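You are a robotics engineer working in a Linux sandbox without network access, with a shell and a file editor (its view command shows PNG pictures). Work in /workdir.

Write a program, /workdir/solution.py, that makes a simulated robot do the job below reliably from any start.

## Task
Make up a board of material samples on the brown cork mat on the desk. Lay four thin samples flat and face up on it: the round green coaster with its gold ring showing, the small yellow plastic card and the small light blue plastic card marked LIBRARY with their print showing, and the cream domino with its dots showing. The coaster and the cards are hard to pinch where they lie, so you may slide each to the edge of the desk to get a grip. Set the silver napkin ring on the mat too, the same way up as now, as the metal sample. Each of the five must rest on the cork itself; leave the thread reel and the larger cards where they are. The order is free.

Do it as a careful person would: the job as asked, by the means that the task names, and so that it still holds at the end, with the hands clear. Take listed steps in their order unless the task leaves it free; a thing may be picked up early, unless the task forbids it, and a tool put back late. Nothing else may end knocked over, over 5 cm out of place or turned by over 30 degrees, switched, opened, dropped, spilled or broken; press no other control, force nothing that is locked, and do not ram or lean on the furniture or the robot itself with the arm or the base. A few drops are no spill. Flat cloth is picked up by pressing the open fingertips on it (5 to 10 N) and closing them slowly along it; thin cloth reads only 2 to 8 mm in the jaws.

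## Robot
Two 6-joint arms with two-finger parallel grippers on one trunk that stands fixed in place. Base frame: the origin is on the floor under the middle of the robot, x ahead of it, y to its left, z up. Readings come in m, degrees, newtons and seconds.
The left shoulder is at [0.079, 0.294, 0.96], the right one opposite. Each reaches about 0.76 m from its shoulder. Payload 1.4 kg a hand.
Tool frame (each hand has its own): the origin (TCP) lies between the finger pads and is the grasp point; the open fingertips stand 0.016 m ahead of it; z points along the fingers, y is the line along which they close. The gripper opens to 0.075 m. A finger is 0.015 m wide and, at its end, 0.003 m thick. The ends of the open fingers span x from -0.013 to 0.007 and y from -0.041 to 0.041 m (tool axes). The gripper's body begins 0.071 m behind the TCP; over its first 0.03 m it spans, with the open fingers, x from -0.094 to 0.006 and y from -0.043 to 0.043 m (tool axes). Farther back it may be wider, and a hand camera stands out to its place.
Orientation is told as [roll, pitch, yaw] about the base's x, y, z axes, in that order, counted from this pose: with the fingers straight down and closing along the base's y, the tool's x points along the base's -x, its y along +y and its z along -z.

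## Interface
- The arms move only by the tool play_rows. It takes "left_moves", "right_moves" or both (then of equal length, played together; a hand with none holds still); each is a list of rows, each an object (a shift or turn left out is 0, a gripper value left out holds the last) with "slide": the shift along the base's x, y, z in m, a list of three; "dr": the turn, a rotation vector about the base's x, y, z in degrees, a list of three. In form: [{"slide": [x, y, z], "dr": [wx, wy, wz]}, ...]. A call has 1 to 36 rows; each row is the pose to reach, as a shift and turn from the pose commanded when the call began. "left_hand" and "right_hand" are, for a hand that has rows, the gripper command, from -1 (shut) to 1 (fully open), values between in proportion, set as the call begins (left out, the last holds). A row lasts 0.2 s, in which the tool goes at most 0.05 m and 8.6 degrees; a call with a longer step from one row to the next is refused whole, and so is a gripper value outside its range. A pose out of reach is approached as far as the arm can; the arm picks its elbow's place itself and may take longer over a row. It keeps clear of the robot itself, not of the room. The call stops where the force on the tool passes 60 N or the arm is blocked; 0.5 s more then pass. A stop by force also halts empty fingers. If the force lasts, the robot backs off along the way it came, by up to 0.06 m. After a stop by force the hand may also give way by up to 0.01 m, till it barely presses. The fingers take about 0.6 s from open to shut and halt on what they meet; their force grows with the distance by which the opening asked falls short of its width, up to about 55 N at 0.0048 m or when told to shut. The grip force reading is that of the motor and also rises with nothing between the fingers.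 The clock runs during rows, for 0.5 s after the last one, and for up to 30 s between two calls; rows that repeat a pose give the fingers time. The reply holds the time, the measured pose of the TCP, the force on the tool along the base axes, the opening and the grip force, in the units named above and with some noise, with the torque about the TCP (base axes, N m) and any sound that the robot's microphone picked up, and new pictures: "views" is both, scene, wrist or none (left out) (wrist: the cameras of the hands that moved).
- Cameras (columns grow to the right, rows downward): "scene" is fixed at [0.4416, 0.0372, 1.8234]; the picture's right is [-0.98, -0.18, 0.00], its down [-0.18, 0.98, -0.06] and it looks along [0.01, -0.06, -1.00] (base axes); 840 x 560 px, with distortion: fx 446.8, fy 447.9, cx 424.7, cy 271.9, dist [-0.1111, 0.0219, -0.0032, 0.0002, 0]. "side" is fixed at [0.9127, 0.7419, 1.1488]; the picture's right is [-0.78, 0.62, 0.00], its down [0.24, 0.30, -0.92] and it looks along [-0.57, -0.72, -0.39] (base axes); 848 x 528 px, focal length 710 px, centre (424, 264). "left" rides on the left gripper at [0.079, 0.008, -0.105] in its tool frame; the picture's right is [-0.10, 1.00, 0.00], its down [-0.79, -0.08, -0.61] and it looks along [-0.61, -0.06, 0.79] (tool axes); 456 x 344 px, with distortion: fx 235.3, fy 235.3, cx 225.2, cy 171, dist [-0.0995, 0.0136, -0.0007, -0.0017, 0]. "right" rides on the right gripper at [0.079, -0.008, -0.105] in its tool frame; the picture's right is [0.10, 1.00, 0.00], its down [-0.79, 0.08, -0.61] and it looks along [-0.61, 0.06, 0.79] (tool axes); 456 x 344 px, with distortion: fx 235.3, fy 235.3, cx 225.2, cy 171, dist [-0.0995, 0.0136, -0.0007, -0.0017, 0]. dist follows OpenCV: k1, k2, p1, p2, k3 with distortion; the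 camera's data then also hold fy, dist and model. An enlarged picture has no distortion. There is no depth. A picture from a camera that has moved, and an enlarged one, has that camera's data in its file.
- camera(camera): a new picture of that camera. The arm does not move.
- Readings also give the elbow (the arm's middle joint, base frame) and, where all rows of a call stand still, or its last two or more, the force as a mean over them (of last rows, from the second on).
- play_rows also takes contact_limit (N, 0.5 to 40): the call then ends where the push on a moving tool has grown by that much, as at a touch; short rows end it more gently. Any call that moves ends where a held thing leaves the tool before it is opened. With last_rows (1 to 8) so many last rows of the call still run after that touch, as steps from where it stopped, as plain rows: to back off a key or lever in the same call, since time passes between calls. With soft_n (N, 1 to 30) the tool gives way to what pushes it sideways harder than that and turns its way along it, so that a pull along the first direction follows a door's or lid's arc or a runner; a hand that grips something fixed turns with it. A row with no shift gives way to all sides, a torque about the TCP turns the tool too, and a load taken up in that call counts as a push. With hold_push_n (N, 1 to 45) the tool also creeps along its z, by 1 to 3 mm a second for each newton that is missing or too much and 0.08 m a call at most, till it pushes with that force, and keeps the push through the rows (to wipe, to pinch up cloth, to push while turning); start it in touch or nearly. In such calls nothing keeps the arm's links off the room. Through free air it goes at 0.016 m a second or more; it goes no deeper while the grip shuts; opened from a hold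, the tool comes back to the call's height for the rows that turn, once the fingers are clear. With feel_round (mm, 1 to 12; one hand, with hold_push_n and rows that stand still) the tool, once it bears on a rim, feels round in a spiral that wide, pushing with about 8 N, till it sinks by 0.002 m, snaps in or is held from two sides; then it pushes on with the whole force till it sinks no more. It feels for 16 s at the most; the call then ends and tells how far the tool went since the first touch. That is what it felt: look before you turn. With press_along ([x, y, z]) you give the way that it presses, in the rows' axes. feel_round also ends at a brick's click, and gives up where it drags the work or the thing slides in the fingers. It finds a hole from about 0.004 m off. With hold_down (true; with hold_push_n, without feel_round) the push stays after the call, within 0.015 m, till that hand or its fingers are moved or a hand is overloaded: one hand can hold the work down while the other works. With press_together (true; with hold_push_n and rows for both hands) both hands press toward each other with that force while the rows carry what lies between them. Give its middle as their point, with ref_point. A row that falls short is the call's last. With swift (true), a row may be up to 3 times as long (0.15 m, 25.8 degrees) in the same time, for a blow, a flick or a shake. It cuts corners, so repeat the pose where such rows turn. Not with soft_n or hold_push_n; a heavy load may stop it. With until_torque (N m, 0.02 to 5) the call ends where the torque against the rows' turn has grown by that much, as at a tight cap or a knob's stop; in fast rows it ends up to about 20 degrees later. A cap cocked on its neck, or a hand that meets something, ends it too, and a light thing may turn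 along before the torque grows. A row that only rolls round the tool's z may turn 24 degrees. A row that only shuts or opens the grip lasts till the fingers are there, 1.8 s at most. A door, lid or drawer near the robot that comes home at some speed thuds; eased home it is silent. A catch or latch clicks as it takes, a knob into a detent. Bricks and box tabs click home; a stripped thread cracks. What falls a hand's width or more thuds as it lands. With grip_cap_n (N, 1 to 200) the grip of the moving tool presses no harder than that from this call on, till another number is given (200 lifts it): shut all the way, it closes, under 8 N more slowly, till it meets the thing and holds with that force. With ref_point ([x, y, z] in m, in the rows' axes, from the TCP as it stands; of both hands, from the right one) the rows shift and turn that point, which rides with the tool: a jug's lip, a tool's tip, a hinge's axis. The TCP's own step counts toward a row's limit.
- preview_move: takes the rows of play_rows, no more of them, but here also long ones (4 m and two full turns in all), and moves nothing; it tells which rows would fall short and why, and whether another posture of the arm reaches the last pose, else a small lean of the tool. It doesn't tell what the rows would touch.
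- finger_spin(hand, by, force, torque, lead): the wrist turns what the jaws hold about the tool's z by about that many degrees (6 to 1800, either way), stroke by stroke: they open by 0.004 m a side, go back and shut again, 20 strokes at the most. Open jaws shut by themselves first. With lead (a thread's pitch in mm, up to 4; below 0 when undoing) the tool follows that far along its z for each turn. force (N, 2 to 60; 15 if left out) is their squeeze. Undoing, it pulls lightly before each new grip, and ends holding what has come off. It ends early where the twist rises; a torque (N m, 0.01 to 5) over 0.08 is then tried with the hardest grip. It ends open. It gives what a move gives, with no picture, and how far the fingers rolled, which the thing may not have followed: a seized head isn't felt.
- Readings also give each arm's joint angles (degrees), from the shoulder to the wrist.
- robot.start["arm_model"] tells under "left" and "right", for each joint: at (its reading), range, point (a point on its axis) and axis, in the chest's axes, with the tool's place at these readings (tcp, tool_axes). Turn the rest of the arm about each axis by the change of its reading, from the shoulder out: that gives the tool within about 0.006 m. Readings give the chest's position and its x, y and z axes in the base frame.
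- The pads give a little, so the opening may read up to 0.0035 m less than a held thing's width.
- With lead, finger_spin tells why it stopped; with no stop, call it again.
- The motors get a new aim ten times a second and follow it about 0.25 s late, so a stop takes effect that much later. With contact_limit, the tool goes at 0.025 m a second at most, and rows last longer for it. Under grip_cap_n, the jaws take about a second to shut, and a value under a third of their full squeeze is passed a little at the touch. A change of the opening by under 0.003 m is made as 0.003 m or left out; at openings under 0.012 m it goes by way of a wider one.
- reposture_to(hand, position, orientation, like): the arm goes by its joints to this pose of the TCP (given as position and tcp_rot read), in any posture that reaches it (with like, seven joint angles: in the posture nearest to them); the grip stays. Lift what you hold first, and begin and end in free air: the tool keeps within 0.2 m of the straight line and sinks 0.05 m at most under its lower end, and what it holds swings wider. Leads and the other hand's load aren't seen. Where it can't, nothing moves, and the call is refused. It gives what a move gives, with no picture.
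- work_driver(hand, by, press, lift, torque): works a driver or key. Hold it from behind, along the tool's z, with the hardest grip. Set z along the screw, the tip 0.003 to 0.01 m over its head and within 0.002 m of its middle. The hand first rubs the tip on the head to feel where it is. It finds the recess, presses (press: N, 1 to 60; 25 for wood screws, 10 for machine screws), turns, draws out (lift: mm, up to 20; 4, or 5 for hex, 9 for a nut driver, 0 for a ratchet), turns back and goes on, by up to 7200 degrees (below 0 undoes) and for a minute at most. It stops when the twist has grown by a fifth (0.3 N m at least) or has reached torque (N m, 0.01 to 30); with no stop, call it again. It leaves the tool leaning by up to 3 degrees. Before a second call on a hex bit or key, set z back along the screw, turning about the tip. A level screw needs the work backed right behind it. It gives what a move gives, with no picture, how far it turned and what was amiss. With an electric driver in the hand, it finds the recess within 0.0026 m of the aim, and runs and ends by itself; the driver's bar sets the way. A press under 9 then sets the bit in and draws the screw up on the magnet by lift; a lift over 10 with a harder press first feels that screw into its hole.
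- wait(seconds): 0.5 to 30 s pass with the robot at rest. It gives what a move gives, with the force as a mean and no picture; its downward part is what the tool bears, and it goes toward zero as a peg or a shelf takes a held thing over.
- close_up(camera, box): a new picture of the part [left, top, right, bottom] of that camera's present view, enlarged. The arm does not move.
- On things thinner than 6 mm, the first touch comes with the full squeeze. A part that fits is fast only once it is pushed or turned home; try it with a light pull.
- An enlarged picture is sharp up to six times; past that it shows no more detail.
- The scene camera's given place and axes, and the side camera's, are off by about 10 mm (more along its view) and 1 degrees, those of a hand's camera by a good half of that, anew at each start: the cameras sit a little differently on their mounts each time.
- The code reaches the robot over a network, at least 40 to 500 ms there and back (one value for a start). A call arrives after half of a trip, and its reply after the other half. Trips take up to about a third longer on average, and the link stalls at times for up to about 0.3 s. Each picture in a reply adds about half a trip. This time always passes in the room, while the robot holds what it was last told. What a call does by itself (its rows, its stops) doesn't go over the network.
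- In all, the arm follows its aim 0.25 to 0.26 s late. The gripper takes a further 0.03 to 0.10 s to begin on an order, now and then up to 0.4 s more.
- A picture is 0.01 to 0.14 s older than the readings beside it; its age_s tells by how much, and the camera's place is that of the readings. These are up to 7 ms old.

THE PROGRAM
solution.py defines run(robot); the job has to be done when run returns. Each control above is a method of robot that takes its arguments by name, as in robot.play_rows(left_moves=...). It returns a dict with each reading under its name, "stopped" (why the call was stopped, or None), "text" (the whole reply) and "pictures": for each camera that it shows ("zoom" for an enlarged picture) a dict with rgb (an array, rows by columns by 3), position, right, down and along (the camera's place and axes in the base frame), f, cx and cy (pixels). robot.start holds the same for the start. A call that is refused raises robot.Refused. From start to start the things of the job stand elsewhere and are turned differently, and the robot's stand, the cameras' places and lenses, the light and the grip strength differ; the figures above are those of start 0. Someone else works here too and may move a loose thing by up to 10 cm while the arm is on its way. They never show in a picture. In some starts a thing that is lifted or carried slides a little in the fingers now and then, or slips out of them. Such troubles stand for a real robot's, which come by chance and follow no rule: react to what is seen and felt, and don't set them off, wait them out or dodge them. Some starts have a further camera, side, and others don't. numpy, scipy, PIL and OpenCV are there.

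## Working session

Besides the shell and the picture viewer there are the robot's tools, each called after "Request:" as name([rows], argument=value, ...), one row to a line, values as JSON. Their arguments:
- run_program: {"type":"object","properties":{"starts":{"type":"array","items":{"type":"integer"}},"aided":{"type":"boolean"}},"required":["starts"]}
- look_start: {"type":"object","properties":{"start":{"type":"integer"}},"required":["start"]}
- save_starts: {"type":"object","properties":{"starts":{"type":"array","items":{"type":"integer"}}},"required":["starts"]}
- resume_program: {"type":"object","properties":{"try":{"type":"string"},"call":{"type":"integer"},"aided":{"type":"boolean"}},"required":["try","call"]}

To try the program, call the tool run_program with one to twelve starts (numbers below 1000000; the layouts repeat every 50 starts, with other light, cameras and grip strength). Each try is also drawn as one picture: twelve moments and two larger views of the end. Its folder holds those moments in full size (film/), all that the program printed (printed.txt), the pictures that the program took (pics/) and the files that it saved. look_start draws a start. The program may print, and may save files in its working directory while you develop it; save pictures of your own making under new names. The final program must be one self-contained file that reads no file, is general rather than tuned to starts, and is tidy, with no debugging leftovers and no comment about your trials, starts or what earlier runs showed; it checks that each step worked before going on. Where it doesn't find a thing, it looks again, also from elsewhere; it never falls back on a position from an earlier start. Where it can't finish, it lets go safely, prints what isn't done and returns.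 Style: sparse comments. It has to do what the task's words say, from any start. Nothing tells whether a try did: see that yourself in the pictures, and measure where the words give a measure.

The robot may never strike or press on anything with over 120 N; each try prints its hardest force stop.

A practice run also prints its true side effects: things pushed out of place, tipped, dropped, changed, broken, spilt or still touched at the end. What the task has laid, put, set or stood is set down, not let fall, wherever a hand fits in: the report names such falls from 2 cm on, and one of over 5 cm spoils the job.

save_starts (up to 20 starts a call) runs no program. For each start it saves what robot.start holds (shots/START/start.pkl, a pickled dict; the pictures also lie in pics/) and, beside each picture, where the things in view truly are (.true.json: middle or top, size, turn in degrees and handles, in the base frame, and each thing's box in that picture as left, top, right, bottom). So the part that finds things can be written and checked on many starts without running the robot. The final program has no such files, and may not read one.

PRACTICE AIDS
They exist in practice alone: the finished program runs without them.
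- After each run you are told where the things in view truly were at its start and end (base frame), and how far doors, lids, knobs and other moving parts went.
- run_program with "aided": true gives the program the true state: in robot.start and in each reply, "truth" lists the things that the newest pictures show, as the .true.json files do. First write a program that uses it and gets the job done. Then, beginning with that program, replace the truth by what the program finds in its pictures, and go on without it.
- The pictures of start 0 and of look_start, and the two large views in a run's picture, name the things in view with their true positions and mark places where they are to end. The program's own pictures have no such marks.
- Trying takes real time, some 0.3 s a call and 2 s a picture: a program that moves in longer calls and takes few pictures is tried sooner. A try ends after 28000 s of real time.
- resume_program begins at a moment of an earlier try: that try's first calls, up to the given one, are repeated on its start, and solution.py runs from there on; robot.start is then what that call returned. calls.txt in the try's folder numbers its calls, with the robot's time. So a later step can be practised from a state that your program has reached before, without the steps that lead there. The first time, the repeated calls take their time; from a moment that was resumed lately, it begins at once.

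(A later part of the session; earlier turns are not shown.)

```bash
cd /workdir && wc -l src/*.py && cat src/p1_vision.py
```

```text
  428 src/p1_vision.py
  288 src/p2_arm.py
  206 src/p3_desk.py
  327 src/p4_plan.py
  326 src/p5_job.py
 1575 total
"""Lays the coaster, both small cards, the domino and the napkin ring on the cork mat.

Everything is planned in a map frame: the scene camera's view of the desk, levelled and scaled
on things of known size. Each arm is registered to that map through its hand camera.
"""
import itertools
from collections import Counter
from dataclasses import dataclass
from functools import partial

import cv2
import numpy as np
from scipy.optimize import least_squares
from scipy.spatial.transform import Rotation

DEG = np.pi / 180
UP = np.array([0.0, 0.0, 1.0])
DESK = 0.735  # the desk top in the map frame; its height for each arm is found by sight
SIZE = {
    "mat": (0.2595, 0.1895, 0.007),
    "coaster": (0.0958, 0.0958, 0.006),
    "yellow card": (0.085, 0.054, 0.001),
    "blue card": (0.085, 0.054, 0.001),
    "domino": (0.048, 0.024, 0.008),
    "ring": (0.045, 0.045, 0.028),
    "reel": (0.030, 0.030, 0.045),
}
ROUND = ("coaster", "ring", "reel")
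FLAT = ("coaster", "yellow card", "blue card")
OUTLINED = ("mat",) + FLAT
SAMPLES = FLAT + ("domino", "ring")
PIPS = np.array([[-0.012, 0], [0.006, 0.006], [0.006, -0.006], [0.018, 0.006], [0.018, -0.006]])
MAP_X, MAP_Y, MAP_RES = (0.26, 0.90), (-0.72, 0.72), 0.001


class Setback(Exception):
    """A step didn't work; the desk has to be looked at afresh."""


# ---------------------------------------------------------------- geometry

def rot(vector):
    return cv2.Rodrigues(np.asarray(vector, float))[0]


def rotvec(matrix):
    return Rotation.from_matrix(matrix).as_rotvec()


def heading(angle):
    return np.stack([np.cos(angle), np.sin(angle)], -1)


def turned(xy, angle):
    c, s = np.cos(angle), np.sin(angle)
    return np.stack([c * xy[..., 0] - s * xy[..., 1], s * xy[..., 0] + c * xy[..., 1]], -1)


def norm(v):
    return np.linalg.norm(v, axis=-1)


def distance(kind, pose, xy):
    """Signed distance from points to the footprint of a thing at pose (x, y, yaw)."""
    if kind in ROUND:
        return norm(xy - pose[..., :2]) - SIZE[kind][0] / 2
    d = np.abs(turned(xy - pose[..., :2], -pose[..., 2])) - np.array(SIZE[kind][:2]) / 2
    return norm(np.maximum(d, 0)) + np.minimum(d.max(-1), 0)


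def rim(kind, pose=np.zeros(3), count=24):
    points = heading(np.arange(count) * 2 * np.pi / count)
    if kind not in ROUND:
        points = points / np.abs(points).max(1, keepdims=True)
    return pose[..., :2] + turned(points * np.array(SIZE[kind][:2]) / 2, pose[..., 2])


def gaps(kind, poses, other, pose):
    """The gap between a thing at each of many poses and another thing; below zero where they overlap."""
    if kind in ROUND:
        return distance(other, pose, poses[..., :2]) - SIZE[kind][0] / 2
    if other in ROUND:
        return distance(kind, poses, pose[:2]) - SIZE[other][0] / 2
    c, s = abs(np.cos(poses[..., 2:] - pose[2])), abs(np.sin(poses[..., 2:] - pose[2]))
    a, b = np.array(SIZE[kind][:2]) / 2, np.array(SIZE[other][:2]) / 2
    apart = poses[..., :2] - pose[:2]
    return np.maximum((abs(turned(apart, -poses[..., 2])) - a - c * b - s * b[::-1]).max(-1),
                      (abs(turned(apart, -pose[2])) - b - c * a - s * a[::-1]).max(-1))


def extent(kind, poses, angle):
    """How far a thing reaches from its middle in the direction of angle."""
    if kind in ROUND:
        return SIZE[kind][0] / 2 + 0 * (poses[..., 2] - angle)
    return abs(heading(angle - poses[..., 2])) @ SIZE[kind][:2] / 2


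def border(kind, poses, mat):
    """How much cork shows round a thing at its narrowest; below zero where it sticks out."""
    reach = np.stack([extent(kind, poses, mat[2] + turn) for turn in (0, np.pi / 2)], -1)
    return (np.array(SIZE["mat"][:2]) / 2 - abs(turned(poses[..., :2] - mat[:2], -mat[2])) - reach).min(-1)


def moved_by(kind, pose, other):
    return abs(distance(kind, pose, rim(kind, other))).max()


# ---------------------------------------------------------------- pictures

def sample(image, uv):
    uv = np.asarray(uv, np.float32)
    return cv2.remap(image, uv[..., 0], uv[..., 1], cv2.INTER_LINEAR)


def blur(image, sigma):
    return cv2.GaussianBlur(image.astype(np.float32), (0, 0), sigma)


def morph(mask, operation, size):
    kernel = cv2.getStructuringElement(cv2.MORPH_ELLIPSE, (size, size))
    return cv2.morphologyEx(mask.astype(np.uint8), operation, kernel)


def tones(colour):
    """Log lightness, red over green and green over blue of colours relative to the desk's."""
    log = np.log(colour + 0.02)
    return log.mean(-1), log[..., 0] - log[..., 1], log[..., 1] - log[..., 2]


def has_colour(kind, light, red, yellow):
    if kind == "mat":
        return (red > 0.13) & (yellow > 0.2) & (light > -1.3) & (abs(red - 0.79 * yellow) < 0.51 * yellow)
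    if kind == "coaster":
        return (red < -0.07) & (yellow > -0.02) & (light < -0.45) & (yellow - red > 0.14)
    if kind == "yellow card":
        return (abs(yellow - 0.28) < 0.17) & (abs(red - 0.035) < 0.075) & (light > -0.55) & (red < 0.45 * yellow)
    return (red + yellow < -0.045) & (red < -0.02) & (light > -0.45)


class View:
    """A picture with its camera, in colours relative to the desk's white."""

    def __init__(self, rgb, origin, axes, matrix, dist=np.zeros(5), white=None):
        self.rgb, self.origin, self.axes, self.matrix, self.dist = rgb, origin, axes, matrix, dist
        self.white = self.desk_white() if white is None else white
        self.colour = (blur(rgb, 0.7) / self.white).astype(np.float32)
        self.grey, self.tones = self.colour.mean(2), tones(self.colour)

    @classmethod
    def of(cls, picture, pose=None, white=None):
        if pose is None:
            axes = np.column_stack([picture["right"], picture["down"], picture["along"]])
            pose = np.array(picture["position"]), rot(rotvec(axes))
        matrix = np.array([[picture["f"], 0, picture["cx"] - 0.5],
                           [0, picture.get("fy", picture["f"]), picture["cy"] - 0.5], [0, 0, 1]])
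        return cls(picture["rgb"], *pose, matrix, np.array(picture.get("dist", np.zeros(5)), float), white)

    def desk_white(self):
        height, width = self.rgb.shape[:2]
        uv = np.mgrid[2:width:5, 2:height:5].reshape(2, -1).T
        xy = self.ground(uv)
        on_desk = (abs(xy[:, 0] - 0.62) < 0.15) & (abs(xy[:, 1]) < 0.6)
        if on_desk.sum() > 50:
            uv = uv[on_desk]
        colours = self.rgb[uv[:, 1], uv[:, 0]].astype(float)
        level = colours.min(1)
        return np.maximum(np.median(colours[level >= 0.85 * np.percentile(level, 95)], 0), 1)

    def rays(self, uv):
        uv = np.asarray(uv, float).reshape(-1, 1, 2)
        xy = cv2.undistortPointsIter(uv, self.matrix, self.dist, None, None, (3, 20, 1e-9))[:, 0]
        return np.column_stack([xy, np.ones(len(xy))])

    def ground(self, uv, z=DESK):
        d = self.rays(uv) @ self.axes.T
        return self.origin[:2] + d[:, :2] * (z - self.origin[2]) / np.minimum(d[:, 2:], -1e-3)

    def pixel(self, xy, z=DESK):
        d = (xy - self.origin[:2]) @ self.axes[:2] + np.multiply.outer(z - self.origin[2], self.axes[2])
        depth = np.maximum(d[..., 2], 1e-3)
        x, y = d[..., 0] / depth, d[..., 1] / depth
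        k1, k2, p1, p2, k3 = self.dist
        r = x * x + y * y
        gain = 1 + r * (k1 + r * (k2 + r * k3))
        bent = np.stack([x * gain + 2 * p1 * x * y + p2 * (r + 2 * x * x),
                         y * gain + 2 * p2 * x * y + p1 * (r + 2 * y * y)], -1)
        return bent * np.diag(self.matrix)[:2] + self.matrix[:2, 2]

    def shows(self, uv, border=2):
        return ((uv > border) & (uv < np.array(self.rgb.shape[1::-1]) - 1 - border)).all(-1)

    def blobs(self, kind):
        mask = morph(has_colour(kind, *self.tones), cv2.MORPH_OPEN, 3)
        if kind == "coaster":
            dark = (self.tones[0] < -0.45) & (self.tones[1] < 0.08)
            mask |= morph(morph(mask, cv2.MORPH_OPEN, 9), cv2.MORPH_DILATE, 19) & dark
        mask = morph(mask, cv2.MORPH_CLOSE, 7)
        contours = cv2.findContours(mask, cv2.RETR_EXTERNAL, cv2.CHAIN_APPROX_NONE)[0]
        return [c[:, 0] for c in contours if cv2.contourArea(c) > 250]


class Outline:
    """Sub-pixel edge points of a coloured blob, as rays of the camera that saw it."""

    def __init__(self, view, kind, contour):
        count = len(contour)
        at = np.linspace(0, count, min(160 if kind == "mat" else 80, count // 3), endpoint=False).astype(int)
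        along = (contour[(at + 5) % count] - contour[at - 5]).astype(float)
        along /= norm(along)[:, None] + 1e-9
        out = turned(along, np.pi / 2)
        uv = contour[at, None] + out[:, None] * np.arange(-5, 5.1, 0.5)[:, None]
        profile = sample(view.colour, uv)
        inner, outer = profile[:, :3].mean(1), profile[:, -3:].mean(1)
        if kind == "coaster":
            green = has_colour(kind, *tones(profile))
            inner[:] = np.median(profile[green], 0) if green.any() else 0
        step = outer - inner
        axis = step - (0.5 if kind == "coaster" else 0.95) * step.mean(1, keepdims=True)
        share = ((profile - inner[:, None]) * axis[:, None]).sum(2) / ((step * axis).sum(1)[:, None] + 1e-9)
        shift = 5.25 - 0.5 * np.clip(2 * share - 0.5, 0, 1).sum(1)
        lit = profile[:, -6:].max(2).min(1) > 0.48
        good = (has_colour(kind, *tones(inner)) & ~has_colour(kind, *tones(outer))
                & lit & (abs(shift) < 3.5) & view.shows(uv).all(1) & (norm(along) > 0.5))
        self.kind, self.count = kind, int(good.sum())
        if self.count:
            points = (contour[at] + out * shift[:, None])[good]
            self.rays, here = view.rays(points), view.ground(points)
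            a, b = view.ground(points + out[good]) - here, view.ground(points + along[good]) - here
            size = abs(a[:, 0] * b[:, 1] - a[:, 1] * b[:, 0]) / (norm(b) + 1e-9) + 1e-6
            self.pixel_angle = size / (view.origin[2] - DESK)

    def misfit(self, pose, z, origin, axes):
        """Distances in pixels between the edge points and the silhouette of the thing lying at z."""
        d = self.rays @ axes.T
        slope = d[:, :2] / np.minimum(d[:, 2:], -1e-3)
        bevel = 0.001 if self.kind == "mat" else 0
        low, high = (distance(self.kind, pose, origin[:2] + slope * (level - origin[2]))
                     for level in (z + bevel, z + SIZE[self.kind][2] - bevel))
        return np.minimum(low, high) / self.pixel_angle / (origin[2] - DESK)


def robust_fit(residuals, guess):
    rough = least_squares(residuals, guess, loss="soft_l1", x_scale=0.01, max_nfev=60)
    return least_squares(residuals, rough.x, loss="cauchy", f_scale=0.7, x_scale=0.01, max_nfev=40)


# ---------------------------------------------------------------- finding things

def outline_near(view, kind, pose, reach):
    near = [contour for contour in view.blobs(kind)
            if abs(np.median(distance(kind, pose, view.ground(contour[::4])))) < reach]
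    outline = near and Outline(view, kind, max(near, key=cv2.contourArea))
    return outline if outline and outline.count >= 15 else None


def follow_outlined(view, kind, guess, z, agreement=0.6):
    """The pose of a thing that lies near a guess, or None."""
    outline = outline_near(view, kind, guess, 0.025)
    if outline is None:
        return None
    fit = robust_fit(lambda pose: np.r_[outline.misfit(pose, z, view.origin, view.axes),
                                        (pose - guess) / [0.02, 0.02, 0.5]], guess)
    trace("follow", kind, outline.count, (abs(fit.fun) < 1.5).mean(), (fit.x - guess) * [1000, 1000, 1 / DEG])  #D
    return fit.x if (abs(fit.fun) < 1.5).mean() > agreement else None


def find_outlined(top, kind, height_at):
    """The blob whose edge best fits the thing's known shape, as (pose, outline)."""
    length, width, _ = SIZE[kind]
    girth = np.pi * length if kind in ROUND else 2 * (length + width)
    best, found = 0.4, None
    for contour in top.blobs(kind):
        hull = cv2.convexHull(contour)[:, 0]
        if not 0.35 < cv2.contourArea(hull) * MAP_RES ** 2 / (length * width) < 1.6:
            continue
        outline = Outline(top, kind, contour)
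        if outline.count < 15:
            continue
        z = height_at(top.ground(hull.mean(0))[0])
        centre, _, angle = cv2.minAreaRect(top.ground(hull, z).astype(np.float32))
        for yaw in (angle, angle + 90)[:1 if kind in ROUND else 2]:
            fit = robust_fit(lambda pose: outline.misfit(pose, z, top.origin, top.axes) / (1 + 8 * length),
                             np.r_[centre, yaw * DEG])
            spacing = cv2.arcLength(contour, True) * MAP_RES / min(160 if kind == "mat" else 80, len(contour) // 3)
            score = ((abs(fit.fun) < 1.2).sum() - (fit.fun > 2).sum()) * spacing / girth
            if score > best:
                best, found = score, (fit.x, outline)
    return found


def find_domino(top, height_at):
    spots = blur(top.grey, 3.5) - blur(top.grey, 1.0)
    peaks = (spots == cv2.dilate(spots, np.ones((7, 7)))) & (spots > 0.08)
    uv = np.argwhere(peaks)[:, ::-1].astype(float)[:30000]
    if len(uv) < len(PIPS):
        return None
    around = sample(top.colour.min(2), uv[:, None] + 4.7 * heading(np.arange(12) * 30 * DEG))
    middle = sample(top.grey, uv[:, None])[:, 0]
    uv = uv[(np.sort(around, 1)[:, 1] > middle + 0.2) & (np.median(around, 1) > 0.65)]
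    if len(uv) < len(PIPS):
        return None
    xy = top.ground(uv, DESK + SIZE["domino"][2])
    span = PIPS[3] - PIPS[0]
    best, found = 0.0025, None
    for i, j in np.argwhere(abs(norm(xy[:, None] - xy) - norm(span)) < 0.003):
        yaw = np.arctan2(*(xy[j] - xy[i])[::-1]) - np.arctan2(span[1], span[0])
        chosen = norm((xy[i] + turned(PIPS - PIPS[0], yaw))[:, None] - xy).argmin(1)
        seen = top.ground(uv[chosen], height_at(xy[chosen].mean(0)) + SIZE["domino"][2])
        a, b = PIPS - PIPS.mean(0), seen - seen.mean(0)
        yaw = np.arctan2((a[:, 0] * b[:, 1] - a[:, 1] * b[:, 0]).sum(), (a * b).sum())
        error = norm(turned(a, yaw) - b).max()
        if error < best:
            best, found = error, np.r_[seen.mean(0) - turned(PIPS.mean(0), yaw), yaw]
    return found


def radial_slope(top, image, centres, radius, z):
    """How the image changes outward across a level circle round each centre."""
    spokes = heading(np.arange(40) * 9 * DEG)
    inner, outer = (sample(image, top.pixel(centres[:, None] + (radius + d) * spokes, z)) for d in (-0.0012, 0.0012))
    return outer - inner


def dips(image, inner, outer, depth, count):
    """Pixels of the deepest blobs that are darker than what surrounds them."""
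    contrast = blur(image, outer) - blur(image, inner)
    found = np.argwhere((contrast == cv2.dilate(contrast, np.ones((21, 21)))) & (contrast > depth))
    return found[np.argsort(-contrast[tuple(found.T)])[:count], ::-1]


def grid(centre, reach, step):
    ticks = np.arange(-reach, reach + step / 2, step)
    return centre + np.stack(np.meshgrid(ticks, ticks), -1).reshape(-1, 2)


def fit_ring(view, guess, z):
    """How sharply a rim shows near a guess, whether it is colourless round a dark hollow, and its pose."""
    radius, height = SIZE["ring"][0] / 2, SIZE["ring"][2]
    centres = grid(guess, 0.01, 0.001)
    edges = [np.sqrt(np.minimum(abs(radial_slope(view, view.grey, centres, r, z + height)), 0.15) / 0.15).mean(1)
             for r in (radius - 0.004, radius)]
    score = np.sqrt(edges[0] * edges[1])
    centre = centres[score.argmax()]
    spokes = heading(np.arange(24) * 15 * DEG)[None]
    wall = sample(view.colour, view.pixel(centre + (radius - 0.002) * spokes, z + height))[0]
    hollow = sample(view.grey, view.pixel(centre + 0.005 * spokes, z + height / 2)).mean()
    tint = np.median(np.ptp(wall, axis=1) / (wall.mean(1) + 0.02))
    trace("ring?", centre, score.max(), tint, hollow, wall.mean(), level=2)  #D
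    return score.max(), tint < 0.25 and 0.12 < hollow < wall.mean() - 0.05, np.r_[centre, 0.0]


def find_ring(top, height_at, on_desk):
    best, found = 0.5, None
    for uv in dips(top.grey, 8, 22, 0.04, 80):
        z = height_at(top.ground(uv)[0])
        guess = top.ground(uv, z + SIZE["ring"][2] / 2)[0]
        if on_desk(guess):
            score, silver, pose = fit_ring(top, guess, z)
            if silver and score > best:
                best, found = score, pose
    return found


def find_reel(top, on_desk):
    """A plain white disc that stands out from its own shadow."""
    grey = top.colour.min(2)
    radius, z = SIZE["reel"][0] / 2, DESK + SIZE["reel"][2]
    best, found = 0.55, None
    for uv in dips(grey, 10, 30, 0.015, 120):
        centre = top.ground(uv, z - 0.03)[0]
        if not on_desk(centre):
            continue
        centres = grid(centre, 0.027, 0.0015)
        slope = np.clip(-radial_slope(top, grey, centres, radius, z) / 0.08, -1, 1)
        score = (np.sign(slope) * np.sqrt(abs(slope))).mean(1)
        centre = centres[score.argmax()]
        face = sample(grey, top.pixel(grid(centre, 0.008, 0.002), z)[None])
        trace("reel?", centre, score.max(), face.min(), level=2)  #D
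        if score.max() > best and face.min() > 0.75:
            best, found = score.max(), np.r_[centre, 0.0]
    return found


def find_edge(top):
    """The desk's front edge as (normal pointing onto the desk, offset): the innermost long step to white."""
    pale = blur(1.6 * top.colour[..., 2] - 0.6 * top.colour[..., 0], 0.8)
    ys, xs = np.arange(-0.55, 0.55, 0.004), np.arange(0.32, 0.58, 0.001)

    def steps(x, slope, width):
        xy = np.stack(np.broadcast_arrays(x[:, None] + slope * ys, ys), -1)
        inner, outer = (sample(pale, top.pixel(xy + [d, 0])) for d in (width, -width))
        return inner - outer, inner

    slopes = np.arange(-0.27, 0.27, 0.004)
    scores = []
    for slope in slopes:
        (near, _), (far, inner) = steps(xs, slope, 0.003), steps(xs, slope, 0.007)
        scores.append((np.clip(np.minimum(near, far) / 0.08, 0, 1) * (inner > 0.8)).mean(1))
    i, j = np.unravel_index(np.argmax(scores), (len(slopes), len(xs)))
    trace("edge score", scores[i][j], level=2)  #D
    if scores[i][j] < 0.25:
        return None
    near = xs[j] + np.arange(-0.006, 0.006, 0.00025)
    step = steps(near, slopes[i], 0.001)[0]
    wide, inner = steps(xs[j:j + 1], slopes[i], 0.007)
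    good = (wide[0] > 0.03) & (inner[0] > 0.8)
    x = (near[step.argmax(0)] + slopes[i] * ys)[good]
    offset, slope = robust_fit(lambda v: (v[0] + v[1] * ys[good] - x) / 0.001, [xs[j], slopes[i]]).x
    scale = np.hypot(1, slope)
    return np.array([1, -slope]) / scale, offset / scale


def from_above(views):
    """One camera's pictures merged into one that looks straight down, later ones on top."""
    origin = views[0].origin
    xs, ys = np.arange(MAP_X[1], MAP_X[0], -MAP_RES), np.arange(MAP_Y[1], MAP_Y[0], -MAP_RES)
    xy = np.stack(np.meshgrid(xs, ys, indexing="ij"), -1)
    rgb = np.zeros(xy.shape[:2] + (3,), np.uint8)
    for view in views:
        uv = view.pixel(xy)
        shown = view.shows(uv, 1)
        rgb[shown] = sample(view.rgb, uv)[shown]
    focal = (origin[2] - DESK) / MAP_RES
    matrix = np.array([[focal, 0, (ys[0] - origin[1]) / MAP_RES], [0, focal, (xs[0] - origin[0]) / MAP_RES], [0, 0, 1]])
    axes = np.array([[0.0, -1, 0], [-1, 0, 0], [0, 0, -1]])
    return View(rgb, origin, axes, matrix, white=views[0].white)
```

```bash
cd /workdir && cat src/p2_arm.py
```

```text
# ---------------------------------------------------------------- the arms

OPEN = 0.075
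TIP = np.array([0.001, 0.0, 0.016])
STIFFNESS = np.array([80, 80, 80, 10, 10, 10])  # of the joints, N m per radian
FINGERS_DOWN = np.diag([-1.0, 1.0, -1.0])
FINGERS_AHEAD = np.array([[0.0, 0, 1], [0, 1, 0], [-1, 0, 0]])


def spin(axis, angle):
    c, s = np.cos(angle), np.sin(angle)
    i, j = (axis + 1) % 3, (axis + 2) % 3
    matrix = np.zeros(np.shape(angle) + (3, 3))
    matrix[..., axis, axis] = 1
    matrix[..., i, i], matrix[..., i, j], matrix[..., j, i], matrix[..., j, j] = c, -s, s, c
    return matrix


def attitude(yaw, pitch, roll=0.0):
    """Tool axes for fingers heading to yaw and pitched down; unrolled, the jaws close sideways."""
    return spin(2, yaw) @ spin(1, pitch) @ spin(0, roll) @ FINGERS_AHEAD


def forward(axes):
    level = axes[..., 2] * [1, 1, 0]
    return level / (norm(level)[..., None] + 1e-9)


def point(xy, z):
    xy = np.asarray(xy, float)
    return np.concatenate([xy, np.zeros_like(xy[..., :1])], -1) + np.multiply.outer(z, UP)


def hand_points(opening):
    """Points on the fingers and on the rest of the hand, in tool axes from between the fingertips."""
    fingers = []
    for depth, back, thick in ((0, 0.005, 0.003), (0.012, 0.017, 0.005), (0.025, 0.03, 0.008),
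                               (0.04, 0.045, 0.013), (0.055, 0.062, 0.018), (0.075, 0.095, 0.025)):
        for x in np.linspace(0.006, -back, 2 + int(back / 0.012)):
            fingers += [(x, side * (opening / 2 + t), -depth) for side in (-1, 1) for t in (0, thick)]
    body = list(itertools.product(np.linspace(-0.095, 0.006, 5), np.linspace(-0.043, 0.043, 5), (-0.087, -0.115)))
    body += [(x - 0.045, y, z) for x, y in 0.036 * heading(np.arange(8) * 45 * DEG) for z in (-0.15, -0.19, -0.22)]
    body += list(itertools.product((0.064, 0.098), (-0.022, 0.022), (-0.113, -0.145)))
    return np.array(fingers), np.array(body)


class Chain:
    """Closed-form kinematics of the fingertips; the joints are azimuth, three pitches, wrist yaw and roll."""

    def __init__(self, start, side):
        model, frame = start["arm_model"][side], np.array(start["chest axes"])
        points = start["chest position"] + np.array(model["point"] + [model["tcp"]]) @ frame
        axes = np.array(model["axis"]) @ frame
        tool = (np.array(model["tool_axes"]) @ frame).T
        wrist = points[5] + axes[5] * ((points[6] - points[5]) @ axes[5])
        outward = np.cross(axes[1], UP)
        links = np.diff([points[1], points[3], points[4], wrist], axis=0)
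        self.base = np.r_[points[0][:2], points[1][2]]
        self.neck = (points[1] - points[0]) @ outward
        self.lengths = norm(links)
        self.hand = (points[7] - wrist) @ tool + TIP
        bends = np.diff(np.arctan2(-links[:, 2], links @ outward), prepend=0)
        ranges = np.array(model["range"]) * DEG
        pitches = ranges[[1, 3, 4]] + (bends - np.array(model["at"])[[1, 3, 4]] * DEG)[:, None]
        self.limits = np.vstack([[-2, 2], pitches, ranges[5:] - ranges[5:].mean(1, keepdims=True)])
        self.limits[2, 0] = 8 * DEG

    def forward(self, q):
        pitches = np.cumsum(q[..., 1:4], -1)
        radius, drop = self.neck + np.cos(pitches) @ self.lengths, np.sin(pitches) @ self.lengths
        axes = spin(2, q[..., 0]) @ spin(1, pitches[..., 2]) @ attitude(q[..., 4], 0.0, q[..., 5])
        return self.base + point(heading(q[..., 0]) * radius[..., None], -drop) + axes @ self.hand, axes

    def inverse(self, tip, axes):
        wrist = tip - axes @ self.hand - self.base
        azimuth = np.arctan2(wrist[..., 1], wrist[..., 0])
        m = spin(2, -azimuth) @ axes @ FINGERS_AHEAD.T
        pitch = np.arctan2(-m[..., 2, 0], m[..., 0, 0])
        yaw, roll = np.arcsin(np.clip(m[..., 1, 0], -1, 1)), np.arctan2(-m[..., 1, 2], m[..., 1, 1])
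        upper, fore, link = self.lengths
        r, drop = norm(wrist[..., :2]) - self.neck - link * np.cos(pitch), -wrist[..., 2] - link * np.sin(pitch)
        elbow = np.arccos(np.clip((r * r + drop * drop - upper ** 2 - fore ** 2) / (2 * upper * fore), -1, 1))
        shoulder = np.arctan2(drop, r) - np.arctan2(fore * np.sin(elbow), upper + fore * np.cos(elbow))
        return np.stack([azimuth, shoulder, elbow, pitch - shoulder - elbow, yaw, roll], -1)

    def slack(self, q):
        """The angle left to the nearest joint limit, or less where the wrist nears the trunk."""
        pitches = np.cumsum(q[..., 1:3], -1)
        ahead = (self.neck + np.cos(pitches) @ self.lengths[:2]) * np.cos(q[..., 0])
        room = np.maximum(ahead - 0.15, -np.sin(pitches) @ self.lengths[:2] - 0.05)
        return np.minimum(np.minimum(q - self.limits[:, 0], self.limits[:, 1] - q).min(-1), 5 * room)


class Registration:
    """Where an arm truly is on the map: base shift and tilt, joint offsets, sag, backlash and camera skew."""

    MEAN = np.r_[np.zeros(11), np.array([0.03, 0.03, 0.33, 0.14, 0.03, 0, 0, 0.05, 0.03, 0, 0, 0]) * DEG]
    SPREAD = np.r_[[0.025] * 3, np.array([0.5, 0.6, 1.2, 1.2, 1.2, 2.5, 2, 2.5, 0.05, 0.05, 0.15]
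                                         + [0.035] * 6 + [0.5] * 3) * DEG]

    def __init__(self, chain, mount):
        self.chain, self.mount = chain, mount
        self.forget()

    def forget(self):
        self.values, self.fixes = self.MEAN.copy(), []

    @staticmethod
    def joint_error(values, q, way):
        levers = np.cos(np.cumsum(q[..., 1:4], -1)) * [7.5, 4.6, 1.4]
        error = values[5:11] - values[14:20] * way + np.zeros_like(q)
        error[..., 1:4] += values[11:14] * np.cumsum(levers[..., ::-1], -1)[..., ::-1]
        return error

    def pose(self, q, way=0.0, values=None):
        values = self.values if values is None else values
        tip, axes = self.chain.forward(q + self.joint_error(values, q, way))
        tilt = rot([values[3], values[4], 0])
        return self.chain.base + values[:3] + (tip - self.chain.base) @ tilt.T, tilt @ axes

    def joints(self, tip, axes):
        tilt = rot([self.values[3], self.values[4], 0])
        q = self.chain.inverse(self.chain.base + (tip - self.chain.base - self.values[:3]) @ tilt, tilt.T @ axes)
        read = q - self.joint_error(self.values, q, 0.0)
        read[..., 2] *= q[..., 2] > 0
        return read

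    def camera(self, tip, axes):
        axes = axes @ rot(self.values[20:])
        return tip + axes @ self.mount[0], axes @ self.mount[1]

    def learn(self, q, way, tip, axes, information):
        self.fixes.append((q, way, tip, axes @ rot(self.values[20:]), np.linalg.inv(information + np.eye(6))))
        qs, ways, tips, frames, noise = map(np.array, zip(*self.fixes))
        unmodelled = np.tile(np.diag([0.0009] * 3 + [0.004] * 3) ** 2, (len(qs), 1, 1))
        unmodelled[-1] /= 4
        weights = np.linalg.cholesky(np.linalg.inv(noise + unmodelled))

        def residuals(scaled):
            tip, axes = self.pose(qs, ways, self.MEAN + scaled * self.SPREAD)
            axes = axes @ rot(scaled[20:] * self.SPREAD[20:])
            error = np.einsum("ni,nij->nj", np.hstack([tips - tip, rotvec(frames @ axes.swapaxes(1, 2))]), weights)
            return np.r_[(error / (1 + (error ** 2).sum(1, keepdims=True) / 16) ** 0.3).ravel(), scaled]

        scaled = least_squares(residuals, (self.values - self.MEAN) / self.SPREAD, max_nfev=40).x
        self.values = self.MEAN + scaled * self.SPREAD


class Arm:
    """Moves one hand in map coordinates, allowing for the friction in its joints."""

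    def __init__(self, robot, side):
        self.robot, self.side, self.outward = robot, side, 1 if side == "left" else -1
        self.chain = Chain(robot.start, side)
        self.way, self.push, self.idle_squeeze = np.zeros(6), np.zeros(3), np.inf
        self.lag = np.outer([-1, 1], [0.18, 0.65, 0.5, 0.33, 0.33, 0.36]) * DEG
        self.mounted = self.registered = False
        self.read(robot.start)
        self.aim = self.q.copy()
        tip, axes = self.chain.forward(self.q)
        view = View.of(robot.start["pictures"][side])
        self.model = Registration(self.chain, [(view.origin - tip) @ axes, axes.T @ view.axes])
        self.rest = self.chain.inverse(self.chain.base + [0.17, 0.2 * self.outward, -0.03],
                                       attitude(45 * DEG * self.outward, 80 * DEG))

    def read(self, reply):
        axes = Rotation.from_euler("xyz", reply[self.side + "_tcp_rot"], degrees=True).as_matrix() @ FINGERS_DOWN
        self.q = self.chain.inverse(reply[self.side + "_position"] + axes @ TIP, axes)
        self.opening, self.squeeze = reply[self.side + "_gripper_width"], reply[self.side + "_grasp_force"]

    @property
    def pose(self):
        return self.model.pose(self.q, self.way)

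    def away(self, xy):
        return norm(xy[..., :2] - self.chain.base[:2] - self.model.values[:2])

    def slack(self, tip, axes):
        return self.chain.slack(self.model.joints(tip, axes))

    def play(self, path, opening=None, learn=0.0, push=np.zeros(3)):
        """Follows joint targets while the fingertips push; learn is the share of a miss put down to friction."""
        origin, frame = self.chain.forward(self.aim)
        aims, last, way = [self.aim], self.q, self.way
        for q in path:
            way = np.clip(way + (q - last) / (0.12 * DEG), -1, 1)
            backlash = self.model.values[14:20] * way
            aim = q + backlash + (self.lag[0] * (1 - way) + self.lag[1] * (1 + way)) / 2
            self.push += np.clip(push - self.push, -1.5, 1.5) if push.any() else -self.push
            levers = (self.chain.forward(q + 1e-4 * np.eye(6))[0] - self.chain.forward(q)[0]) / 1e-4
            aim += levers @ self.push / STIFFNESS
            aim = np.clip(aim, self.chain.limits[:, 0] + 0.5 * DEG, self.chain.limits[:, 1] - 0.5 * DEG)
            tips, axes = self.chain.forward(np.array([aims[-1], aim]))
            parts = 1 + int(max(norm(tips[1] - tips[0]) / 0.043, norm(rotvec(axes[1] @ axes[0].T)) / (8 * DEG)))
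            aims += list(np.linspace(aims[-1], aim, parts + 1)[1:])
            last = q
        for first in range(1, len(aims), 36):
            rows = [{"slide": (tip - axes @ TIP - origin + frame @ TIP).tolist(),
                     "dr": (rotvec(axes @ frame.T) / DEG).tolist()}
                    for tip, axes in zip(*self.chain.forward(np.array(aims[first:first + 36])))]
            self.sent = np.array(aims[first - 1:first + 36])  #D
            self.send(rows, opening)
            self.aim = aims[first:first + 36][-1]
            origin, frame = self.chain.forward(self.aim)
        self.way = way
        self.lag += learn * np.array([way < -0.9, way > 0.9]) * (self.aim - self.q - self.lag)
        self.lag = np.clip(self.lag, -2 * DEG, 2 * DEG)

    def send(self, rows, opening):
        order = {self.side + "_moves": rows}
        if opening is not None:
            order[self.side + "_hand"] = float(np.clip(2 * opening / OPEN - 1, -1, 1))
        reply = self.robot.play_rows(**order)
        self.read(reply)
        trace_reply(self, reply)  #D
        if reply["stopped"] or "out of reach" in reply["text"]:
            self.aim, self.way = self.q.copy(), np.zeros(6)
            raise Setback(f"the {self.side} arm stopped short: {reply['stopped'] or 'out of reach'}")

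    def eased(self, path_at, step):
        """Joint targets along a path of 0..1 that start and end slowly, about step apart at the fastest."""
        tips, axes = self.model.pose(path_at(np.linspace(0, 1, 21)))
        turns = norm(rotvec(axes[1:] @ axes[:-1].swapaxes(1, 2)))
        count = 2 + int(1.5 * np.maximum(norm(np.diff(tips, axis=0)), 0.3 * turns).sum() / step)
        return path_at((1 - np.cos(np.linspace(0, np.pi, count + 1)[1:])) / 2)

    def straight(self, start, end):
        turn = rotvec(end[1] @ start[1].T)
        return lambda s: self.model.joints(start[0] + np.outer(s, end[0] - start[0]),
                                           Rotation.from_rotvec(np.outer(s, turn)).as_matrix() @ start[1])

    def line(self, tip, axes, step=0.012, start=None, **options):
        self.play(self.eased(self.straight(start or self.pose, (tip, axes)), step), **options)

    def reach(self, tip, axes, within=0.0012, **options):
        """A straight move through free air, corrected till the readings agree."""
        self.line(tip, axes, learn=0.5, **options)
        for _ in range(3):
            trace("  miss", (self.pose[0] - tip) * 1000, level=2)  #D
            if norm(self.pose[0] - tip) < within:
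                break
            self.play([self.model.joints(tip, axes)], learn=0.5)
        trace("  reached", self.pose[0], "miss", (self.pose[0] - tip) * 1000)  #D

    def grip(self, opening):
        self.send([{"slide": [0, 0, 0]}] * 4, opening)

    def holds(self):
        return 0.003 < self.opening < 0.06 and self.squeeze > 10 or self.squeeze > 1.12 * self.idle_squeeze

    def view(self):
        return View.of(self.robot.camera(camera=self.side)["pictures"][self.side], self.model.camera(*self.pose))

    def find_mount(self):
        """Places the hand camera against the open fingertips that it sees; False if they don't stand out."""
        corners = np.array([[0.0045, side * (self.opening / 2 + 0.0013), -0.0004] for side in (-1, 1)])
        whole = View.of(self.robot.start["pictures"][self.side], self.model.mount)
        u, v = whole.pixel(corners[:, :2], corners[:, 2]).mean(0).astype(int).tolist()
        picture = self.robot.close_up(camera=self.side, box=[u - 112, v - 84, u + 112, v + 84])["pictures"]["zoom"]
        view = View.of(picture, self.model.mount)
        bright = blur(view.rgb.max(2), 0.7)
        black, white = np.percentile(bright, [4, 85])
        dark = morph(bright < black + 0.4 * (white - black), cv2.MORPH_OPEN, 3)
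        height, width = dark.shape
        ends = []
        for left in (0, width // 2):
            _, labels, stats, _ = cv2.connectedComponentsWithStats(dark[:, left:left + width // 2])
            rooted = [k for k in np.unique(labels[-1]) if k]
            if not rooted:
                return False
            rows, columns = np.nonzero(labels == max(rooted, key=lambda k: stats[k, cv2.CC_STAT_AREA]))
            if not 3 < (rows == rows.min() + 8).sum() < 22:
                return False
            ends.append([left + columns[rows < rows.min() + 2].mean(), rows.min() - 1])
        seen = view.rays(ends)[:, :2]

        def residuals(origin):
            d = (corners - origin) @ view.axes
            return (d[:, :2] / d[:, 2:] - seen).ravel()

        fit = least_squares(residuals, view.origin)
        trace("mount", self.side, (fit.x - view.origin) * 1000, abs(fit.fun).max())  #D
        if abs(fit.fun).max() > 0.008 or norm(fit.x - view.origin) > 0.025:
            return False
        self.model.mount[0] = fit.x
        return True
```

```bash
cd /workdir && cat src/p3_desk.py
```

```text
# ---------------------------------------------------------------- the desk

class Desk:
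    """The map: the front edge, the things of the job and the clutter, as the scene camera last saw them."""

    def __init__(self, robot):
        self.robot = robot
        view = View.of(robot.start["pictures"]["scene"])
        self.camera = view.origin, view.axes
        self.things, self.outlines = {}, {}
        self.whole = self.top = self.clutter = self.inward = self.offset = None

    def depth(self, xy):
        return xy[..., :2] @ self.inward - self.offset

    def height_at(self, xy):
        on_mat = "mat" in self.things and distance("mat", self.things["mat"], xy[:2]) < 0
        return DESK + SIZE["mat"][2] * on_mat

    def foot(self, kind):
        return DESK if kind == "mat" else self.height_at(self.things[kind])

    def enlarged(self, xy, reach):
        """A close-up that shows at least reach round a map point."""
        centre, half = self.box(xy, reach)
        box = np.r_[centre - half, centre + half].round().astype(int).tolist()
        picture = self.robot.close_up(camera="scene", box=box)["pictures"]["zoom"]
        return View.of(picture, self.camera, self.whole.white)

    def box(self, xy, reach):
        size = np.array(self.whole.rgb.shape[1::-1])
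        half = size / size[1] * reach * self.whole.matrix[0, 0] / (self.camera[0][2] - DESK)
        return np.clip(self.whole.pixel(xy), half, size - half), half

    def tiles(self, depth):
        """Close-ups that together cover the desk up to a depth."""
        xy = grid(np.array([0.55, 0.0]), 0.26 + depth, 0.03)
        xy = xy[(-0.03 < self.depth(xy)) & (self.depth(xy) < depth) & self.whole.shows(self.whole.pixel(xy), 15)]
        centres, half = self.box(xy, 0.21)
        covers = (abs(self.whole.pixel(xy) - centres[:, None]) < 0.95 * half).all(-1)
        missing, views = covers.any(0), []
        while missing.any():
            outermost = np.flatnonzero(missing)[xy[missing, 1].argmin()]
            best = ((covers & missing).sum(1) * covers[:, outermost]).argmax()
            views.append(self.enlarged(xy[best], 0.21))
            missing &= ~covers[best]
        return views

    def survey(self, depth=0.28):
        self.whole = View.of(self.robot.camera(camera="scene")["pictures"]["scene"], self.camera)
        first = self.clutter is None
        if first:
            self.locate_edge(from_above([self.whole]))
        views = [self.whole] + self.tiles(depth)
        self.top = from_above(views)
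        if first:
            self.locate(self.top, OUTLINED)
            self.level(views)
            self.locate_edge(self.top)
        self.locate(self.top, SIZE)
        self.locate_clutter()
        trace_survey(self)  #D

    def locate_edge(self, top):
        edge = find_edge(top)
        if edge is None:
            raise Setback("the desk's edge isn't to be seen")
        self.inward, self.offset = edge

    def level(self, views):
        """Corrects the scene camera's tilt and height so that the known shapes come out right."""
        kinds = [kind for kind in OUTLINED if kind in self.things]
        if "mat" not in kinds:
            raise Setback("the mat isn't to be seen")
        origin, axes = self.camera

        def residuals(v):
            camera = origin + v[2] * UP, rot([v[0], v[1], 0]) @ self.top.axes
            misfits = [self.outlines[kind].misfit(v[3 * i + 3:3 * i + 6], self.foot(kind), *camera)
                       for i, kind in enumerate(kinds)]
            return np.concatenate(misfits + [v[:3] / [0.04, 0.04, 0.1]])

        v = robust_fit(residuals, np.concatenate([np.zeros(3)] + [self.things[kind] for kind in kinds])).x
        trace("level", v[:2] / DEG, v[2])  #D
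        self.camera = origin + v[2] * UP, rot([v[0], v[1], 0]) @ axes
        for view in views:
            view.origin, view.axes = self.camera
        self.top = from_above(views)

    def find(self, top, kind):
        def on_desk(xy):
            return 0 < self.depth(xy) < 0.38

        if kind == "domino":
            return find_domino(top, self.height_at)
        if kind == "ring":
            return find_ring(top, self.height_at, on_desk)
        if kind == "reel":
            return find_reel(top, on_desk)
        found = find_outlined(top, kind, (lambda xy: DESK) if kind == "mat" else self.height_at)
        if found is None:
            return None
        self.outlines[kind] = found[1]
        return found[0]

    def locate(self, top, kinds):
        for kind in kinds:
            self.things[kind] = self.find(top, kind)
            if self.things[kind] is None:
                del self.things[kind]

    def locate_clutter(self):
        """The distance to whatever else is dark or colourful on the desk, as the scene camera sees it."""
        light, red, yellow = self.top.tones
        mask = morph((light < -0.6) | (np.hypot(red, yellow) > 0.3), cv2.MORPH_OPEN, 7)
        along = turned(self.inward, np.pi / 2)
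        front = np.array([(self.offset + d) * self.inward + s * along for d, s in ((0.02, -1), (0.02, 1), (-1, 1), (-1, -1))])
        known = np.zeros_like(mask)
        cv2.fillPoly(known, [self.top.pixel(front).astype(np.int32)], 1)
        for kind, pose in self.things.items():
            uv = np.vstack([self.top.pixel(rim(kind, pose), self.foot(kind) + z) for z in (0, SIZE[kind][2])])
            cv2.fillConvexPoly(known, cv2.convexHull(uv.astype(np.int32)), 1)
        mask &= (morph(known, cv2.MORPH_DILATE, 11) == 0) & morph(self.top.rgb.any(2), cv2.MORPH_CLOSE, 31)
        self.clutter = cv2.distanceTransform(1 - morph(mask, cv2.MORPH_OPEN, 5), cv2.DIST_L2, 3) * MAP_RES

    def room_to_clutter(self, points):
        uv = np.clip(self.top.pixel(points[..., :2], np.minimum(points[..., 2], DESK + 0.05)), 0,
                     np.array(self.clutter.shape[::-1]) - 1).astype(int)
        return np.maximum(self.clutter[uv[..., 1], uv[..., 0]] - 0.004, points[..., 2] - DESK - 0.052)

    def room_to_things(self, points, skip=()):
        room = self.room_to_clutter(points)
        for kind, pose in self.things.items():
            if kind not in skip:
                above = points[..., 2] - self.foot(kind) - SIZE[kind][2]
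                room = np.minimum(room, np.maximum(distance(kind, pose, points[..., :2]), above))
        return room

    def room_to_desk(self, points):
        above = points[..., 2] - DESK
        return np.minimum(np.maximum(-self.depth(points), above), above + 0.05)

    def room(self, tip, axes, opening, skip=()):
        """The hand's least distance from everything but the skipped things and the desk at the fingertips."""
        fingers, body = (tip[..., None, :] + part @ axes.swapaxes(-1, -2) for part in hand_points(opening))
        shanks = fingers[..., hand_points(opening)[0][:, 2] < -0.05, :]
        return np.min([self.room_to_things(fingers, skip).min(-1), self.room_to_desk(shanks).min(-1),
                       self.room_to_things(body).min(-1), self.room_to_desk(body).min(-1)], 0)

    def spread(self, tip, axes, hold):
        """The opening that leaves the fingers most room between a thing and its neighbours."""
        sides = (0.015, 0.012, 0.009, 0.006)
        rooms = [min(side, self.room(tip, axes, hold.width + 2 * side, (hold.kind, "mat")) + 0.004) for side in sides]
        return hold.width + 2 * sides[np.argmax(rooms)]

    def sight(self, arm):
        """Registers the arm by the outlines in its camera, and returns that camera's view."""
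        (tip, axes), view = arm.pose, arm.view()
        spread = np.repeat([0.006, 0.015] if len(arm.model.fixes) >= 5 else [0.03, 0.08], 3)
        outlines = [outline_near(view, kind, self.things[kind], 0.008 + 2 * spread[0])
                    for kind in OUTLINED if kind in self.things and self.lies_level(kind)]
        outlines = [outline for outline in outlines if outline]
        if not outlines:
            trace("sight: nothing")  #D
            return view

        def misfits(v):
            camera = arm.model.camera(tip + v[:3], rot(v[3:]) @ axes)
            return [outline.misfit(self.things[outline.kind], self.foot(outline.kind), *camera) for outline in outlines]

        fit = robust_fit(lambda v: np.concatenate(misfits(v) + [0.3 * v / spread]), np.zeros(6))
        trace("sight", arm.side, [(o.kind, o.count, round(float((abs(e) < 1).mean()), 2)) for o, e in zip(outlines, misfits(fit.x))], fit.x[:3] * 1000, fit.x[3:] / DEG)  #D
        if (abs(fit.fun) < 1).mean() > 0.7 and (abs(fit.x) < 2 * spread).all():
            arm.model.learn(arm.q, arm.way, tip + fit.x[:3], rot(fit.x[3:]) @ axes, fit.jac[:-6].T @ fit.jac[:-6])
            view.origin, view.axes = arm.model.camera(*arm.pose)
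        return view

    def still_there(self, view, kind):
        """Whether a view shows a thing where the map has it."""
        pose, z = self.things[kind], self.foot(kind)
        if kind == "ring":
            score, _, seen = fit_ring(view, pose[:2], z)
            trace("ring score", score)  #D
            seen = seen if score > 0.6 else None
        elif kind == "domino":
            seen = find_domino(from_above([view]), self.height_at)
        else:
            seen = follow_outlined(view, kind, pose, z)
        trace("there?", kind, None if seen is None else (seen - pose)[:2] * 1000)  #D
        return seen is not None and moved_by(kind, pose, seen) < 0.007

    def neighbours(self, kind, within):
        return [other for other, pose in self.things.items()
                if other not in (kind, "mat") and gaps(kind, self.things[kind], other, pose) < within]

    def on_cork(self, kind):
        """Whether a thing lies wholly on the mat and touches no other."""
        return ({kind, "mat"} <= self.things.keys() and border(kind, self.things[kind], self.things["mat"]) > 0.001
                and not self.neighbours(kind, 0.001))

    def lies_level(self, kind):
        if kind == "mat" or "mat" not in self.things or self.on_cork(kind):
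            return True
        return gaps(kind, self.things[kind], "mat", self.things["mat"]) > -0.002 and not self.neighbours(kind, -0.002)
```

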